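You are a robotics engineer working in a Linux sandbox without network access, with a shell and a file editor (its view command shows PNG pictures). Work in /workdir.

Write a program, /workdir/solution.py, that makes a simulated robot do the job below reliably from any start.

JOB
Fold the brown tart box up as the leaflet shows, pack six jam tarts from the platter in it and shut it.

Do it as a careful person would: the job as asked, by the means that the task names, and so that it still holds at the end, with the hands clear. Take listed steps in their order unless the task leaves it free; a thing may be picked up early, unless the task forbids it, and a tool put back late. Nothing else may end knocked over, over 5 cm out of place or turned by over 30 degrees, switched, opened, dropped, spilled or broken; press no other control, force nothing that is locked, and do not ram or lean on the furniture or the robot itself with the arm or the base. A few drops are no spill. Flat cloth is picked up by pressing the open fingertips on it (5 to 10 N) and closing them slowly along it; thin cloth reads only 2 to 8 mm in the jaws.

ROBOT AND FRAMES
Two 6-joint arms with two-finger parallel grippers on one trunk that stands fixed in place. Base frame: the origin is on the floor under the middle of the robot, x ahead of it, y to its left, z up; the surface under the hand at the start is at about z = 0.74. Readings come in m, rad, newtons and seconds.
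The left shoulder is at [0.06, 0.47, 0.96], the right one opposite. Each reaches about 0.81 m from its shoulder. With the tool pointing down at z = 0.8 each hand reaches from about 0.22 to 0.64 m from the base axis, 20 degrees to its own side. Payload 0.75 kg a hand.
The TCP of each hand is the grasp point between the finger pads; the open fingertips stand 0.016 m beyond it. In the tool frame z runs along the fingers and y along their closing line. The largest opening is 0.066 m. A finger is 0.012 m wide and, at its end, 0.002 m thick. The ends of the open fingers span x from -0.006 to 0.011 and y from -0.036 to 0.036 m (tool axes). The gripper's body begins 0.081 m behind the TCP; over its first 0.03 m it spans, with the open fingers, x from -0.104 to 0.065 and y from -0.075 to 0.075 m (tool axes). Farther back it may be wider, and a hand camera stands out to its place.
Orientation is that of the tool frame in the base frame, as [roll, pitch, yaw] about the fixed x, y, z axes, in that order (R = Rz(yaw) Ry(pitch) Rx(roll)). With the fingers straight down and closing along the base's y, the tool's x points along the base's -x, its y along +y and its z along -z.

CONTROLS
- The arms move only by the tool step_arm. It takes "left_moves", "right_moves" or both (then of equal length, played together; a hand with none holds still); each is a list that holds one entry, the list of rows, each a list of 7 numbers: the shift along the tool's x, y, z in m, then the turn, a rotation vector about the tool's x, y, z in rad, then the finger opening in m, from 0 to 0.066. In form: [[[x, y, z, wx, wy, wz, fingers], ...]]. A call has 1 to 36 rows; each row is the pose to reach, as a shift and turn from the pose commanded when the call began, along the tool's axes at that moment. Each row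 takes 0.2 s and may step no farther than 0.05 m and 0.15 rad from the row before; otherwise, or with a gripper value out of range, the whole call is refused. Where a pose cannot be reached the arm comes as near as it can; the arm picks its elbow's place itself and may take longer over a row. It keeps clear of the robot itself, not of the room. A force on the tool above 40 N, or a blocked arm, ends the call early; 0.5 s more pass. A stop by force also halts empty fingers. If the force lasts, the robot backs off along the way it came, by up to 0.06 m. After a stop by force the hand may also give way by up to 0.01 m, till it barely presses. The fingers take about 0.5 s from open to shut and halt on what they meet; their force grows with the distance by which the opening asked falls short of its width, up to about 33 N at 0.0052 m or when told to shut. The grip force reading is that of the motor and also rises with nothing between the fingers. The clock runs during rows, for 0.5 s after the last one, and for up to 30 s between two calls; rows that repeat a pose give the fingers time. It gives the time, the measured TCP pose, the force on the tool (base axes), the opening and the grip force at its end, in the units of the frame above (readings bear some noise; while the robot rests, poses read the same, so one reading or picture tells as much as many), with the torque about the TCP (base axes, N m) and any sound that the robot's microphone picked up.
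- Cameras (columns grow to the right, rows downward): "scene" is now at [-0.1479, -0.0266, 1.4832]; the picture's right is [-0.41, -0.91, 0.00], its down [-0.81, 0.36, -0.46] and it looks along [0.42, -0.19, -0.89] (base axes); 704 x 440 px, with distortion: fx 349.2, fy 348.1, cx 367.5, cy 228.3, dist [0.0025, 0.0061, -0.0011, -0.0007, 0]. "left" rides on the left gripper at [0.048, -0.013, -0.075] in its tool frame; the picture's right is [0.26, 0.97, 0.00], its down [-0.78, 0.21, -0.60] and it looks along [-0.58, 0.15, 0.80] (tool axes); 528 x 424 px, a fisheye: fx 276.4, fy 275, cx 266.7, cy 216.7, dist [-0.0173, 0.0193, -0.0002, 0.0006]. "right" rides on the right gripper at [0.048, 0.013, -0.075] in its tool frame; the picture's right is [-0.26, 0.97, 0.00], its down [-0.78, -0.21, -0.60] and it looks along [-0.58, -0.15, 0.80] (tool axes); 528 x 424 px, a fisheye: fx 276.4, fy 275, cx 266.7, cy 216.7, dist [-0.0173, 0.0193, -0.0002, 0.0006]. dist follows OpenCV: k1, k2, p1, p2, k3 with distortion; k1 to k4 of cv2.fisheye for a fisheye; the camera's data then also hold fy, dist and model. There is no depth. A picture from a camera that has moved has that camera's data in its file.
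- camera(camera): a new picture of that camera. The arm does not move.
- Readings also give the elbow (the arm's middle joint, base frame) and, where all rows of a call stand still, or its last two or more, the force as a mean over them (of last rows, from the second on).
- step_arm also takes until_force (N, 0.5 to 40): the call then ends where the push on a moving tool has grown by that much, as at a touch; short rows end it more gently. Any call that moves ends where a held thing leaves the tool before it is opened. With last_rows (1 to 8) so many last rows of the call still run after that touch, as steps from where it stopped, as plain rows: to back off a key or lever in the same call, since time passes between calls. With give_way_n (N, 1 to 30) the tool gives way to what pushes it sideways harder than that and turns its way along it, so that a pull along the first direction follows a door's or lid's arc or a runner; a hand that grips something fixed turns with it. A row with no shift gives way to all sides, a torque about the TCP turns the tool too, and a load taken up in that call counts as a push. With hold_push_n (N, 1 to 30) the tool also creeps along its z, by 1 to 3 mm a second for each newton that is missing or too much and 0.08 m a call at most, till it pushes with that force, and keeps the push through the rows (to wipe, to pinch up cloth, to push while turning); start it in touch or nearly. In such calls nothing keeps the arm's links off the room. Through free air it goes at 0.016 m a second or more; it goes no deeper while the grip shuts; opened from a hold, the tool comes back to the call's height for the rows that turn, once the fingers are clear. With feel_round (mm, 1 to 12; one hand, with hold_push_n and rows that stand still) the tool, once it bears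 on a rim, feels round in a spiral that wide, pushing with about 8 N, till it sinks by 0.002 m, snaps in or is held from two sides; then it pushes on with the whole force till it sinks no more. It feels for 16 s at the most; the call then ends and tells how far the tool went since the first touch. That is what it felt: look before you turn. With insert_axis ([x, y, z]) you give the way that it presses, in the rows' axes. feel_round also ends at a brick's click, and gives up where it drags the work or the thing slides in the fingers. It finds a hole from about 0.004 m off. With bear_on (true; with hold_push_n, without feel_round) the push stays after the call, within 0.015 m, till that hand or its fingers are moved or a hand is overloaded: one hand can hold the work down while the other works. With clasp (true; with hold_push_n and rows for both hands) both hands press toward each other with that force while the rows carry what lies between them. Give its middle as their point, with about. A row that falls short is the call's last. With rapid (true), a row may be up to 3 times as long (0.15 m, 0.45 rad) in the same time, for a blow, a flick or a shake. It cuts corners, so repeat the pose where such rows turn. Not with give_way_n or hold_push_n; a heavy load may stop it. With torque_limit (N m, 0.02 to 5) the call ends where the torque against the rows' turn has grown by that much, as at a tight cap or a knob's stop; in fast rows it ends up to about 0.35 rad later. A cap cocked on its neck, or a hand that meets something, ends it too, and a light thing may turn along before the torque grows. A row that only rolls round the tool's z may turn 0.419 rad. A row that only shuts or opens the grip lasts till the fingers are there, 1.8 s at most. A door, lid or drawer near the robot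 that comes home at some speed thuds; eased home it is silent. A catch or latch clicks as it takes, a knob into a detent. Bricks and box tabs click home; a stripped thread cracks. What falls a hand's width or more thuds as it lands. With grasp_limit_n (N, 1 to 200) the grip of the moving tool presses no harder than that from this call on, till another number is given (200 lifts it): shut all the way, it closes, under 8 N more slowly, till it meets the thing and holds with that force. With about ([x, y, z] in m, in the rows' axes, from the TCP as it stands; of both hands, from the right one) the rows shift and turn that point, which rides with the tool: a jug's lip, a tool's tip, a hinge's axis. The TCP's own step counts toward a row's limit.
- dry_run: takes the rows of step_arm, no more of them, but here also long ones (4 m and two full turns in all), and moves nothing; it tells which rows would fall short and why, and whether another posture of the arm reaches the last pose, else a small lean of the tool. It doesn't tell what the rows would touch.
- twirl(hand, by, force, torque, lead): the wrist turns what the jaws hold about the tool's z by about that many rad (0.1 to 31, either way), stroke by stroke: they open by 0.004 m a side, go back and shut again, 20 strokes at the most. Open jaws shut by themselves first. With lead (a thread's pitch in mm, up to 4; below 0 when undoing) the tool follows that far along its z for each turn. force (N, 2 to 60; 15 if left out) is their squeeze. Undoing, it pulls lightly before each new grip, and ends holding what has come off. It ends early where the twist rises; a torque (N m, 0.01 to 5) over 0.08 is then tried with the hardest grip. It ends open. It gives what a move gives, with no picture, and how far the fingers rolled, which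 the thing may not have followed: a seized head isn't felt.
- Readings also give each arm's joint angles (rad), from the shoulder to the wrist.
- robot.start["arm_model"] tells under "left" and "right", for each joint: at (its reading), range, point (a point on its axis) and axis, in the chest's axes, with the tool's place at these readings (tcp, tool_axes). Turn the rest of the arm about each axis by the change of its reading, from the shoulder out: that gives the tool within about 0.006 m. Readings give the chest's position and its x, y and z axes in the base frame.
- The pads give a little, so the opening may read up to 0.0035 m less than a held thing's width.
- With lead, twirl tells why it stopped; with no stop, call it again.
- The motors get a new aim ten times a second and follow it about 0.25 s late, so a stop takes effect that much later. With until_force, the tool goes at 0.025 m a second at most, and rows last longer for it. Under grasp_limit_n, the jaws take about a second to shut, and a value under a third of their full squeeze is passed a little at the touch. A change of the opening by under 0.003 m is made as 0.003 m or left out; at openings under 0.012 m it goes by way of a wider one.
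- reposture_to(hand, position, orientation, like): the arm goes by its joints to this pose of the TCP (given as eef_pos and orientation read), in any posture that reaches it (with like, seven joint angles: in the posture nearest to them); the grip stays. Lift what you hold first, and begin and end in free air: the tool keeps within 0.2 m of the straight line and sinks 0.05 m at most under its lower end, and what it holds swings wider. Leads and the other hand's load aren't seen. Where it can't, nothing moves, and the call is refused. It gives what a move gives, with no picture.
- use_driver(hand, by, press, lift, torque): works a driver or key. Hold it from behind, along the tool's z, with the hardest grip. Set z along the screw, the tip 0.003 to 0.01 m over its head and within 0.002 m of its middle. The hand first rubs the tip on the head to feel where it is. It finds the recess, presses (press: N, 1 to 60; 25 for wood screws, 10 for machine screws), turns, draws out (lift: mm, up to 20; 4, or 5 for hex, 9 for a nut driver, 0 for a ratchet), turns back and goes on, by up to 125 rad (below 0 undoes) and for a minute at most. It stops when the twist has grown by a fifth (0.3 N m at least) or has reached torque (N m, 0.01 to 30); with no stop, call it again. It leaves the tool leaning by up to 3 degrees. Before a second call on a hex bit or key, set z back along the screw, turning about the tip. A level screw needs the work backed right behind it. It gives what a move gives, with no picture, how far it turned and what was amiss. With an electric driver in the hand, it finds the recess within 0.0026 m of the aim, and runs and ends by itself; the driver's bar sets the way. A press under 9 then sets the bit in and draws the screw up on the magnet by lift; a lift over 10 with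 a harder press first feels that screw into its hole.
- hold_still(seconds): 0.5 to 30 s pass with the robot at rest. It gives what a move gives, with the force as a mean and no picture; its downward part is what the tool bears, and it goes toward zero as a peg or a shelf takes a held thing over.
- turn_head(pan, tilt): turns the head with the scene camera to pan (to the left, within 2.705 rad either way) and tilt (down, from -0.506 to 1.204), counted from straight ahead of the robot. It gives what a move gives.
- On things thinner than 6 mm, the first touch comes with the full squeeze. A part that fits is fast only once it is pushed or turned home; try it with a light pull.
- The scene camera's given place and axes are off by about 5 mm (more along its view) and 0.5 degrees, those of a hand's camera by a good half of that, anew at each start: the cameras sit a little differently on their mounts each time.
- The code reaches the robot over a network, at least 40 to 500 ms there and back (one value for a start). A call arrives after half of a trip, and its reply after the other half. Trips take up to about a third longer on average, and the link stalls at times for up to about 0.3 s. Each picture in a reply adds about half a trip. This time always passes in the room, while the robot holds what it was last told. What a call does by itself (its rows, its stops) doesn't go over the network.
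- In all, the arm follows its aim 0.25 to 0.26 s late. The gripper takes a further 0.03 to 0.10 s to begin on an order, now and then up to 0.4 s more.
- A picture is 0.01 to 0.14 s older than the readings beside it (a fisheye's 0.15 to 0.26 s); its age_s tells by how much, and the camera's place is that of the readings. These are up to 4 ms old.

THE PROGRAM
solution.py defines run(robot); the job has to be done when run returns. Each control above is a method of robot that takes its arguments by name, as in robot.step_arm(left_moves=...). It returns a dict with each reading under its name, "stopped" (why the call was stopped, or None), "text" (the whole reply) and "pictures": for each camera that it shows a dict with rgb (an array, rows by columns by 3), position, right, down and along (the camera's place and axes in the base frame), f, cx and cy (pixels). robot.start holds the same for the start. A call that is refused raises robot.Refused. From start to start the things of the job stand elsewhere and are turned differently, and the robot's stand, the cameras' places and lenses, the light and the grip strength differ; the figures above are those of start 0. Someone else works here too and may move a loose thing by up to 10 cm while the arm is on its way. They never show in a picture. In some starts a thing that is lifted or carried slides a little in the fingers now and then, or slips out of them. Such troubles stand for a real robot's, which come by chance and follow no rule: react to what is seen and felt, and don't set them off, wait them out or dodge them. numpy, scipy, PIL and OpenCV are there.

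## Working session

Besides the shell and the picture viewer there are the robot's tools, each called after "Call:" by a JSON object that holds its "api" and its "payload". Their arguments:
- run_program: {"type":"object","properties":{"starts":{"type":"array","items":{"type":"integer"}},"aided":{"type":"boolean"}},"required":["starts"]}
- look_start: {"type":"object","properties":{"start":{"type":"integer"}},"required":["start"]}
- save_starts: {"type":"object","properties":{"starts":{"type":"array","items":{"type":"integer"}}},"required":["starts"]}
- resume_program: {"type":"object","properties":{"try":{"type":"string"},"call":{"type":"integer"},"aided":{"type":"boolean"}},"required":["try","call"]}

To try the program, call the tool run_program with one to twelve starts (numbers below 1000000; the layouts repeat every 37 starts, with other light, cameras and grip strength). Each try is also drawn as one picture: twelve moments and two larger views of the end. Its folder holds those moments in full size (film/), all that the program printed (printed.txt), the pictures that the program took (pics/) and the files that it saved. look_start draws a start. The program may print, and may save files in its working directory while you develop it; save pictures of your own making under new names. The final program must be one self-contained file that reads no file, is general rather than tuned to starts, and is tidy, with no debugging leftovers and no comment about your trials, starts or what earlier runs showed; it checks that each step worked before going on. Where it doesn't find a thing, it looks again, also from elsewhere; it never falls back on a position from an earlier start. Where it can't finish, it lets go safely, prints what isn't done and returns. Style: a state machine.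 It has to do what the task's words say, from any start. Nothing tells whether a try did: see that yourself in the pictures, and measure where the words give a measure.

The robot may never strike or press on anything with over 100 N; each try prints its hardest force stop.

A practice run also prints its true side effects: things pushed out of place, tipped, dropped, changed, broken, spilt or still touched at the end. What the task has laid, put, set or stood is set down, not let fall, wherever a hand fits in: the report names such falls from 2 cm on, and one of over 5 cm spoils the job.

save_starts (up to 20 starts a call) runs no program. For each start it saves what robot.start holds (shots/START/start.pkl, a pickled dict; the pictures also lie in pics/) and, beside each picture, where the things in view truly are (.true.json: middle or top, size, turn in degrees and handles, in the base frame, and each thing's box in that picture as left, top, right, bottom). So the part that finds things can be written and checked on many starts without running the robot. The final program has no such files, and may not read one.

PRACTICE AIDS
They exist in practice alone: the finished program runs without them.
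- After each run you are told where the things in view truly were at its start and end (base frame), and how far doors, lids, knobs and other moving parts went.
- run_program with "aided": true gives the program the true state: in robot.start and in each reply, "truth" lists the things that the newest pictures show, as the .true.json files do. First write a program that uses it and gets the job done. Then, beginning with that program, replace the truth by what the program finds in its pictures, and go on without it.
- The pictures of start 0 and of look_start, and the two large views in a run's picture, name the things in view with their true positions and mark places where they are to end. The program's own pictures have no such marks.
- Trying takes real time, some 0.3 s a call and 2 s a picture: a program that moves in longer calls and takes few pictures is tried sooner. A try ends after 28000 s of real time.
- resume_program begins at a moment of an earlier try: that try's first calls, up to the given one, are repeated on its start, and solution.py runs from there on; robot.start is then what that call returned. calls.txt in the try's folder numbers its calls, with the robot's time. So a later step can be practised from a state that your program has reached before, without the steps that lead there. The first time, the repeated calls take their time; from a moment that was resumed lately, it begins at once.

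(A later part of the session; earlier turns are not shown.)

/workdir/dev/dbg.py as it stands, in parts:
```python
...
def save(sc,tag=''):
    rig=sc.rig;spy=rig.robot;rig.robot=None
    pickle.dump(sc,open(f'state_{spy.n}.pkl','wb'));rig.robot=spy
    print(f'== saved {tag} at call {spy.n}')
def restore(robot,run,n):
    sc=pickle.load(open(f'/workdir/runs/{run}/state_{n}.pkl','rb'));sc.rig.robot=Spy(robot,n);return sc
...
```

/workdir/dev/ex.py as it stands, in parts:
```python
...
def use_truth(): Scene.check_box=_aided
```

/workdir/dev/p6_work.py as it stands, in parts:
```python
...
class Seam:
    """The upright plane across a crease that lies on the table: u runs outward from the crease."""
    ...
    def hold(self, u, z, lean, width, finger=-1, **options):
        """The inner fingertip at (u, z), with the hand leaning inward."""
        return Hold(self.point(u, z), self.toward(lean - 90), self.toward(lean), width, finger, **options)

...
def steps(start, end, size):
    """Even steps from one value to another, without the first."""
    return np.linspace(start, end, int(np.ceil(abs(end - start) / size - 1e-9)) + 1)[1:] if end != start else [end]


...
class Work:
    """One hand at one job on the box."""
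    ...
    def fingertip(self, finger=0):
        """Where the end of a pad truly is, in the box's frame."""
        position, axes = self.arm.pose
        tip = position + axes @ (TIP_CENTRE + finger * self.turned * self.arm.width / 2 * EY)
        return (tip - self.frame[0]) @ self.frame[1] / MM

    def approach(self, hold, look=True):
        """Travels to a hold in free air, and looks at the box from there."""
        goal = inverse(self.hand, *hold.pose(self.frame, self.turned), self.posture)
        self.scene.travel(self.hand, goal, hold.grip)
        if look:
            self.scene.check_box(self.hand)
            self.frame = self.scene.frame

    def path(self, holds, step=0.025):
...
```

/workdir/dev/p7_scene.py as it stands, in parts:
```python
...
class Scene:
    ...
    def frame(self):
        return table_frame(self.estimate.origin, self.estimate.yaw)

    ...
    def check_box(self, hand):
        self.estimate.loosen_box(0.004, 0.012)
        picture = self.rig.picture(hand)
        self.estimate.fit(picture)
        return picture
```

```bash
cd /workdir/dev; cat >> ops3.py <<'E'
def hem(sc,seam,length,angle,most,high,keys,rho=25,inset=40,marks=(125,140,152)):
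    P=np.array([-inset,3.])
    def at(a,push=PIN,z=3.5,extra=0):
        tip=rho*d2(a)+1.5*d2(a-90)+[0,1.5]-P
        lean=np.degrees(np.arctan2(tip[1],tip[0]));lean=min(lean,np.interp(a,(70,120),(4,36)))
        E=length*d2(a)+1.5*d2(a-90)+[0,1.5]-P
        wd=E@d2(lean) if a<90+lean else tip@d2(lean)
        return seam.hold(-inset,z,lean,min(66,wd+extra),push=push)
    w=Work(sc,'right',[at(angle,0,high,9),at(angle,extra=9),at(120),at(most)])
    w.approach(at(angle,0,high,9),look=False);w.do([at(angle,0,8,9)],rest=1,step=.012);short(w,'in','right',keys)
    w.do([at(angle,0,4,9)]+[at(angle,extra=9)]*2);last=angle
    for m in (*marks,most):
        w.do([at(a) for a in steps(last,m,4)],rest=2);short(w,'%d'%m,'right',keys);last=m
    w.do([at(a) for a in steps(most,85,7)]+[at(85,PIN/2,extra=9),at(85,0,6,9),at(85,0,high,9)],rest=1);short(w,'free','right',keys)
def short(w,tag,cam,keys=('front wall','wall top','inner wall','right side')):
    r=w.rig.robot;r.camera(camera=cam);T=r.truth;b=T['brown tart box']
    print(r.n,tag,w.fingertip().round(1),'w %.1f'%w.width,'sq',w.arm.squeeze,'F',(w.frame[1].T@w.arm.force).round(0),[T[k]['now'] if k in r.fresh else '-' for k in keys],(b['centre'][:2],b['yaw']-180,b['tilt']) if 'brown tart box' in r.fresh else '')
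LK=('back wall','lid','left lid wing','right lid wing','lid flap')
E
cat > /workdir/solution.py <<'E'
import sys;sys.path.insert(0,'/workdir/dev')
from ops3 import *
def run(robot):
    sc=restore(robot,'117_start3',390);r=sc.rig.robot;e=sc.estimate;use_truth()
    hem(sc,Seam(WING_X,-255,EX),35.5,65,168,135,LK);save(sc)
    sc.check_box('right')
E
```

```text
(no output)
```

Call:
{"api": "resume_program", "payload": {"try": "117_start3", "call": 390, "aided": true}}

```text
start 3: the program crashed; ended at 580 s after 0 calls; force stops 0; side effects: tart box right side is still touched; picture: runs/118_start3/film.png
truly, at the start (base frame, m): brown tart box middle [0.439, -0.214, 0.742], turned 173.0 degrees; jam tart middle [0.573, 0.11, 0.761], turned 18.0 degrees; brown tart box inside top [0.438, -0.215, 0.743], turned 173.0 degrees; jam tart middle [0.577, 0.196, 0.761], turned 42.0 degrees; jam tart middle [0.566, 0.018, 0.761], turned 32.0 degrees; jam tart middle [0.491, 0.204, 0.761], turned 78.0 degrees; jam tart middle [0.486, 0.11, 0.761], turned 1.0 degrees; jam tart middle [0.483, 0.027, 0.761], turned 43.0 degrees; brown tart box front wall middle [0.454, -0.091, 0.742], turned to -0.1 degrees (shut 90.0, open 0.0); brown tart box right front ear middle [0.338, -0.074, 0.742], turned to 0.0 degrees (shut 90.0, open 0.0); brown tart box wall top middle [0.458, -0.067, 0.742], turned to -0.0 degrees (shut 90.0, open 0.0); brown tart box right side middle [0.321, -0.198, 0.742], turned to 0.0 degrees (shut 90.0, open 0.0); brown tart box inner wall middle [0.461, -0.042, 0.742], turned to -0.0 degrees (shut 90.0, open 0.0); brown tart box left front ear middle [0.572, -0.104, 0.742], turned to 0.0 degrees (shut 90.0, open 0.0);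 brown tart box left side middle [0.556, -0.229, 0.742], turned to 0.0 degrees (shut 90.0, open 0.0); platter middle [0.529, 0.111, 0.745], turned -3.0 degrees
truly, at the end (base frame, m): brown tart box middle [0.406, -0.199, 0.742], turned 175.0 degrees; jam tart middle [0.574, 0.114, 0.761], turned 17.0 degrees; brown tart box inside top [0.406, -0.201, 0.743], turned 175.0 degrees; jam tart middle [0.579, 0.2, 0.761], turned 41.0 degrees; jam tart middle [0.565, 0.023, 0.761], turned 31.0 degrees; jam tart middle [0.493, 0.209, 0.761], turned 77.0 degrees; jam tart middle [0.487, 0.116, 0.761], turned 1.0 degrees; jam tart middle [0.483, 0.033, 0.761], turned 43.0 degrees; brown tart box right side middle [0.309, -0.191, 0.763], turned to 89.2 degrees (shut 90.0, open 0.0); brown tart box inner wall middle [0.413, -0.105, 0.763], turned to 88.3 degrees (shut 90.0, open 0.0); brown tart box wall top middle [0.414, -0.101, 0.785], turned to 90.8 degrees (shut 90.0, open 0.0); brown tart box front wall middle [0.414, -0.097, 0.763], turned to 89.3 degrees (shut 90.0, open 0.0); brown tart box lid flap middle [0.378, -0.535, 0.835], turned to -2.9 degrees (shut 90.0, open 0.0); brown tart box left lid wing middle [0.486, -0.434, 0.81], turned to 65.5 degrees (shut 90.0, open 0.0); brown tart box right back ear middle [0.326, -0.291, 0.763], turned to 89.9 degrees (shut 90.0, open 0.0); brown tart box lid middle [0.387, -0.429, 0.794], turned to -3.3 degrees (shut 90.0, open 0.0)
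truly, parts that move: brown tart box front wall turns from 90 (shut) to 0 (open) degrees: -0.1 at the start, -0.1 to 89.6 on the way, 89.3 at the end; brown tart box right front ear turns from 90 (shut) to 0 (open) degrees: 0 at the start, 0 to 0 on the way, 0 at the end; brown tart box wall top turns from 90 (shut) to 0 (open) degrees: -0 at the start, -0 to 91.8 on the way, 90.8 at the end; brown tart box right side turns from 90 (shut) to 0 (open) degrees: 0 at the start, 0 to 89.4 on the way, 89.2 at the end; brown tart box inner wall turns from 90 (shut) to 0 (open) degrees: -0 at the start, -0 to 105.7 on the way, 88.3 at the end; brown tart box left front ear turns from 90 (shut) to 0 (open) degrees: 0 at the start, 0 to 0 on the way, 0 at the end; brown tart box left side turns from 90 (shut) to 0 (open) degrees: 0 at the start, 0 to 89.4 on the way, 89.4 at the end; brown tart box left back ear turns from 90 (shut) to 0 (open) degrees: 88.1 at the start, 88.1 to 88.1 on the way, 88.1 at the end
Traceback (most recent call last):
  File "solution.py", line 5, in run
    hem(sc,Seam(WING_X,-255,EX),35.5,65,168,135,LK);save(sc)
    ~~~^^^^^^^^^^^^^^^^^^^^^^^^^^^^^^^^^^^^^^^^^^^^
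  File "/workdir/dev/ops3.py", line 37, in hem
    w=Work(sc,'right',[at(angle,0,high,9),at(angle,extra=9),at(120),at(most)])
  File "/workdir/dev/p6_work.py", line 103, in __init__
    raise Trouble(f"the {hand} hand can't work where the box stands")
lib.Trouble: the right hand can't work where the box stands
```

```bash
cd /workdir; ls; ls dev; wc -l dev/*.py; cat solution.py
```

```text
dev
pics
runs
shots
solution.py
start0
__pycache__
ba.py
ba2.py
base.py
cam.py
dbg.py
ex.py
feas.py
fit0.py
kin.py
last.sh
lib.py
mont.py
ops.py
ops2.py
ops3.py
p1_geometry.py
p2_box.py
p3_vision.py
p4_motion.py
p5_room.py
p6_work.py
p7_scene.py
    32 dev/ba.py
    83 dev/ba2.py
    29 dev/base.py
    25 dev/cam.py
    40 dev/dbg.py
    51 dev/ex.py
    27 dev/feas.py
    55 dev/fit0.py
    26 dev/kin.py
    13 dev/lib.py
    12 dev/mont.py
   325 dev/ops.py
   345 dev/ops2.py
    46 dev/ops3.py
   125 dev/p1_geometry.py
   115 dev/p2_box.py
   317 dev/p3_vision.py
   206 dev/p4_motion.py
    97 dev/p5_room.py
   146 dev/p6_work.py
    34 dev/p7_scene.py
  2149 total
import sys;sys.path.insert(0,'/workdir/dev')
from ops3 import *
def run(robot):
    sc=restore(robot,'117_start3',390);r=sc.rig.robot;e=sc.estimate;use_truth()
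    hem(sc,Seam(WING_X,-255,EX),35.5,65,168,135,LK);save(sc)
    sc.check_box('right')
```

```bash
cd /workdir/dev; cat p1_geometry.py p2_box.py
```

```text
import copy
import itertools

import cv2
import numpy as np
from scipy.ndimage import map_coordinates
from scipy.spatial import cKDTree
from scipy.spatial.transform import Rotation

# ---------------------------------------------------------------- geometry

MM = 0.001
DEG = np.pi / 180
EX, EY, EZ = np.eye(3)
TABLE_Z = 0.74


def unit(v):
    v = np.asarray(v, float)
    return v / (np.linalg.norm(v, axis=-1, keepdims=True) + 1e-12)


def cross(a, b):
    a, b = np.asarray(a), np.asarray(b)
    return a[..., [1, 2, 0]] * b[..., [2, 0, 1]] - a[..., [2, 0, 1]] * b[..., [1, 2, 0]]


def rot(vector):
    return cv2.Rodrigues(np.asarray(vector, float))[0]


def rotvec(matrix):
    return Rotation.from_matrix(matrix).as_rotvec()


def rot_y(a):
    c, s = np.cos(a), np.sin(a)
    return np.array([[c, 0, s], [0, 1.0, 0], [-s, 0, c]])


def rot_z(a):
    c, s = np.cos(a), np.sin(a)
    return np.array([[c, -s, 0], [s, c, 0], [0, 0, 1.0]])


def wrap(angle, period=2 * np.pi):
    return (angle + period / 2) % period - period / 2


def tool_axes(along, closing):
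    """Tool orientation with the fingers along one vector, closing along another."""
    z = unit(along)
    y = unit(closing - z * (z @ closing))
    return np.column_stack([cross(y, z), y, z])


DOWN = tool_axes(-EZ, EY)

# ---------------------------------------------------------------- arm kinematics

HANDS = ("left", "right")
SIDE = {"left": 1.0, "right": -1.0}
OTHER = {"left": "right", "right": "left"}
JOINT_MIN = np.array([-3.05, -1.81, 0.30, -3.05, -1.83, -3.05])
JOINT_MAX = np.array([3.05, 1.22, 3.10, 3.05, 2.19, 3.05])
UPPER_ARM = np.array([0.0595, 0.0, 0.3])
FOREARM = 0.3
WRIST_TO_TCP = 0.1998


def shoulder(hand):
    return np.array([0.06, 0.47 * SIDE[hand], 0.96])


def chain(hand, q):
    """TCP position and axes, then a point on each joint's axis and that axis."""
    k, top = -SIDE[hand], shoulder(hand)
    r0 = rot_z(k * q[0])
    r2 = r0 @ rot_y(q[1] + q[2])
    elbow = top + r0 @ rot_y(q[1]) @ UPPER_ARM
    wrist = elbow + r2[:, 2] * FOREARM
    r3 = r2 @ rot_z(k * q[3])
    r5 = r3 @ rot_y(q[4]) @ rot_z(k * q[5])
    points = np.array([top, top, elbow, wrist, wrist, wrist])
    axes = np.array([k * EZ, r0[:, 1], r0[:, 1], k * r2[:, 2], r3[:, 1], k * r5[:, 2]])
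    return wrist + r5[:, 2] * WRIST_TO_TCP, r5, points, axes


def forward(hand, q):
    return chain(hand, q)[:2]


def inverse(hand, position, axes, like=None):
    """Joint angles for a pose, with the wrist posture nearest to `like`."""
    k = -SIDE[hand]
    w = position - axes[:, 2] * WRIST_TO_TCP - shoulder(hand)
    a, crank = np.linalg.norm(UPPER_ARM), np.arctan2(UPPER_ARM[0], UPPER_ARM[2])
    bend = np.arccos(np.clip((w @ w - a * a - FOREARM ** 2) / (2 * a * FOREARM), -1, 1))
    yaw = np.arctan2(w[1], w[0])
    q1 = (np.arctan2(np.hypot(w[0], w[1]), w[2]) - crank
          - np.arctan2(FOREARM * np.sin(bend), a + FOREARM * np.cos(bend)))
    q2 = bend + crank
    m = (rot_z(yaw) @ rot_y(q1 + q2)).T @ axes
    options = [np.array([k * yaw, q1, q2, k * np.arctan2(s * m[1, 2], s * m[0, 2]),
                         s * np.arccos(np.clip(m[2, 2], -1, 1)),
                         k * np.arctan2(s * m[2, 1], -s * m[2, 0])]) for s in (1, -1)]
    if like is None:
        return min(options, key=lambda q: abs(q[3]))
    return min((like + wrap(q - like) for q in options), key=lambda q: abs(q - like).sum())


def joint_margin(q):
    return min((q - JOINT_MIN).min(), (JOINT_MAX - q).min())


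def gravity_torque(hand, q):
    """Rough torque of the links' weight about each joint."""
    _, axes, points, joint_axes = chain(hand, q)
    masses = ((0.8, (points[1] + points[2]) / 2, 2), (0.9, 0.4 * points[2] + 0.6 * points[3], 3),
              (0.9, points[3] + 0.09 * axes[:, 2], 6))
    torque = np.zeros(6)
    for mass, centre, joints in masses:
        torque[:joints] += (cross(centre - points, -9.8 * mass * EZ) * joint_axes).sum(1)[:joints]
    return torque

# ---------------------------------------------------------------- the box
# Box frame: origin in the middle of the floor panel, halfway through the card;
# y points to the front wall, z up.  "Far" is the +x side, "near" the -x side.

HALF_CARD = 1.5 * MM
SIDE_X, EAR_Y, FRONT_Y, TOP_Y, INNER_Y = 96.5, 98.2, 101.7, 144.7, 151.5
BACK_Y, LID_Y, FLAP_Y, WING_X = -101.6, -145.0, -338.5, 91.8


class Panel:
    """A stiff piece of the blank.  The outline is in mm, as it lies flat."""

    def __init__(self, parent, pivot, axis, outline, creases):
        self.parent = parent
        self.pivot = np.array([*pivot, 0.0]) * MM
        self.axis = np.array([*axis, 0.0])
        self.outline = np.array(outline, float) * MM
        self.creases = creases          # sides of the outline that are not cut edges


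def make_panels():
    def both(half):
        return half + [(-x, y) for x, y in reversed(half)]

    panels = {
        "floor": Panel(None, (0, 0), (1, 0), both([(SIDE_X, FRONT_Y), (SIDE_X, BACK_Y)]), (0, 1, 2, 3)),
        "front": Panel("floor", (0, FRONT_Y), (1, 0), both([(98.5, TOP_Y), (98.5, FRONT_Y)]), (1, 3)),
        "top": Panel("front", (0, TOP_Y), (1, 0), both([(94, INNER_Y), (94, TOP_Y)]), (1, 3)),
        "inner": Panel("top", (0, INNER_Y), (1, 0), both(
            [(37, 192.8), (39, 195.8), (67, 195.8), (69, 192.8), (91.3, 192.8), (94, INNER_Y)]), (5,)),
        "back": Panel("floor", (0, BACK_Y), (-1, 0), both([(SIDE_X, BACK_Y), (SIDE_X, LID_Y)]), (1, 3)),
        "lid": Panel("back", (0, LID_Y), (-1, 0), both([(WING_X, LID_Y), (WING_X, FLAP_Y)]), (0, 1, 2, 3)),
        "flap": Panel("lid", (0, FLAP_Y), (-1, 0), both([(87.6, FLAP_Y), (75.6, -373.8)]), (3,)),
    }
    for name, s in (("far", 1), ("near", -1)):
        def half(parent, pivot, axis, outline, creases):
            return Panel(parent, (s * pivot[0], pivot[1]), axis, [(s * x, y) for x, y in outline], creases)

        side = name + " side"
        panels[side] = half("floor", (SIDE_X, 0), (0, -s), [
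            (SIDE_X, EAR_Y), (140, EAR_Y), (140, -EAR_Y), (SIDE_X, -EAR_Y)], (0, 2, 3))
        panels[name + " front ear"] = half(side, (119, EAR_Y), (1, 0), [
            (100, EAR_Y), (100, 154.3), (128, 154.3), (138.1, 134.3), (138.1, EAR_Y)], (4,))
        panels[name + " back ear"] = half(side, (119, -EAR_Y), (-1, 0), [
            (100, -EAR_Y), (100, -149.6), (128, -149.6), (138.1, -129.4), (138.1, -EAR_Y)], (4,))
        panels[name + " wing"] = half("lid", (WING_X, -240), (0, -s), [
            (WING_X, -151), (102.4, -154.5), (111.9, -162.9), (127.3, -189), (127.3, -318.7),
            (WING_X, -333)], (5,))
    return panels


PANELS = make_panels()
NAMES = list(PANELS)
FOLDS = NAMES[1:]
SLOTS = [np.array([(s * 35, 92.8), (s * 71.5, 92.8), (s * 71.5, 97.2), (s * 35, 97.2)]) * MM for s in (1, -1)]


def panel_poses(origin, axes, angles):
    """For each panel the (R, t) that takes its flat coordinates to the base frame."""
    poses = {"floor": (axes, origin)}
    for name in FOLDS:
        panel = PANELS[name]
        r, t = poses[panel.parent]
        turn = rot(panel.axis * angles.get(name, 0.0))
        poses[name] = (r @ turn, t + r @ (panel.pivot - turn @ panel.pivot))
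    return poses


def inside(outline, points, margin=0.0):
    """Which 2-D points lie within the convex hull of an outline, by at least a margin."""
    hull = cv2.convexHull(outline.astype(np.float32))[:, 0].astype(float)
    along = unit(np.roll(hull, -1, 0) - hull)
    inward = along[:, ::-1] * [-1, 1]
    return (points @ inward.T - (hull * inward).sum(1) > margin).all(1)


def sample_cut_edges():
    """Points along all cut edges: panel, edge number, flat position and outward normal."""
    rings = [(name, p.outline, p.creases, 1) for name, p in PANELS.items()]
    rings += [("floor", slot, (), -1) for slot in SLOTS]
    rows, edge = [], 0
    for name, outline, creases, sense in rings:
        following = np.roll(outline, -1, 0)
        sense *= np.sign((outline[:, 0] * following[:, 1] - outline[:, 1] * following[:, 0]).sum())
        for i, (a, b) in enumerate(zip(outline, following)):
            length = np.linalg.norm(b - a)
            if i in creases or length < 4.2 * MM:
                continue
            normal = sense * unit(b - a)[::-1] * [1, -1]
            count = max(1, int(length / (4 * MM)))
            rows += [(NAMES.index(name), edge, *(a + (b - a) * (k + 0.5) / count), 0, *normal, 0)
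                     for k in range(count)]
            edge += 1
    rows = np.array(rows)
    return rows[:, 0].astype(int), rows[:, 1].astype(int), rows[:, 2:5], rows[:, 5:8]


EDGE_PANEL, EDGE_NUMBER, EDGE_POINT, EDGE_NORMAL = sample_cut_edges()


def first_hit(poses, eye, directions):
    """For rays from the eye: the distance to the nearest panel's face, and that panel."""
    best, which = np.full(len(directions), np.inf), np.full(len(directions), -1)
    for i, name in enumerate(NAMES):
        r, t = poses[name]
        start, d = (eye - t) @ r, directions @ r
        with np.errstate(divide="ignore", invalid="ignore"):
            reach = (np.sign(start[2]) * HALF_CARD - start[2]) / d[:, 2]
            spot = start[:2] + d[:, :2] * reach[:, None]
            hit = (reach > 0) & (reach < best) & inside(PANELS[name].outline, spot)
            if name == "floor":
                hit &= ~inside(SLOTS[0], spot) & ~inside(SLOTS[1], spot)
        best[hit], which[hit] = reach[hit], i
    return best, which
```

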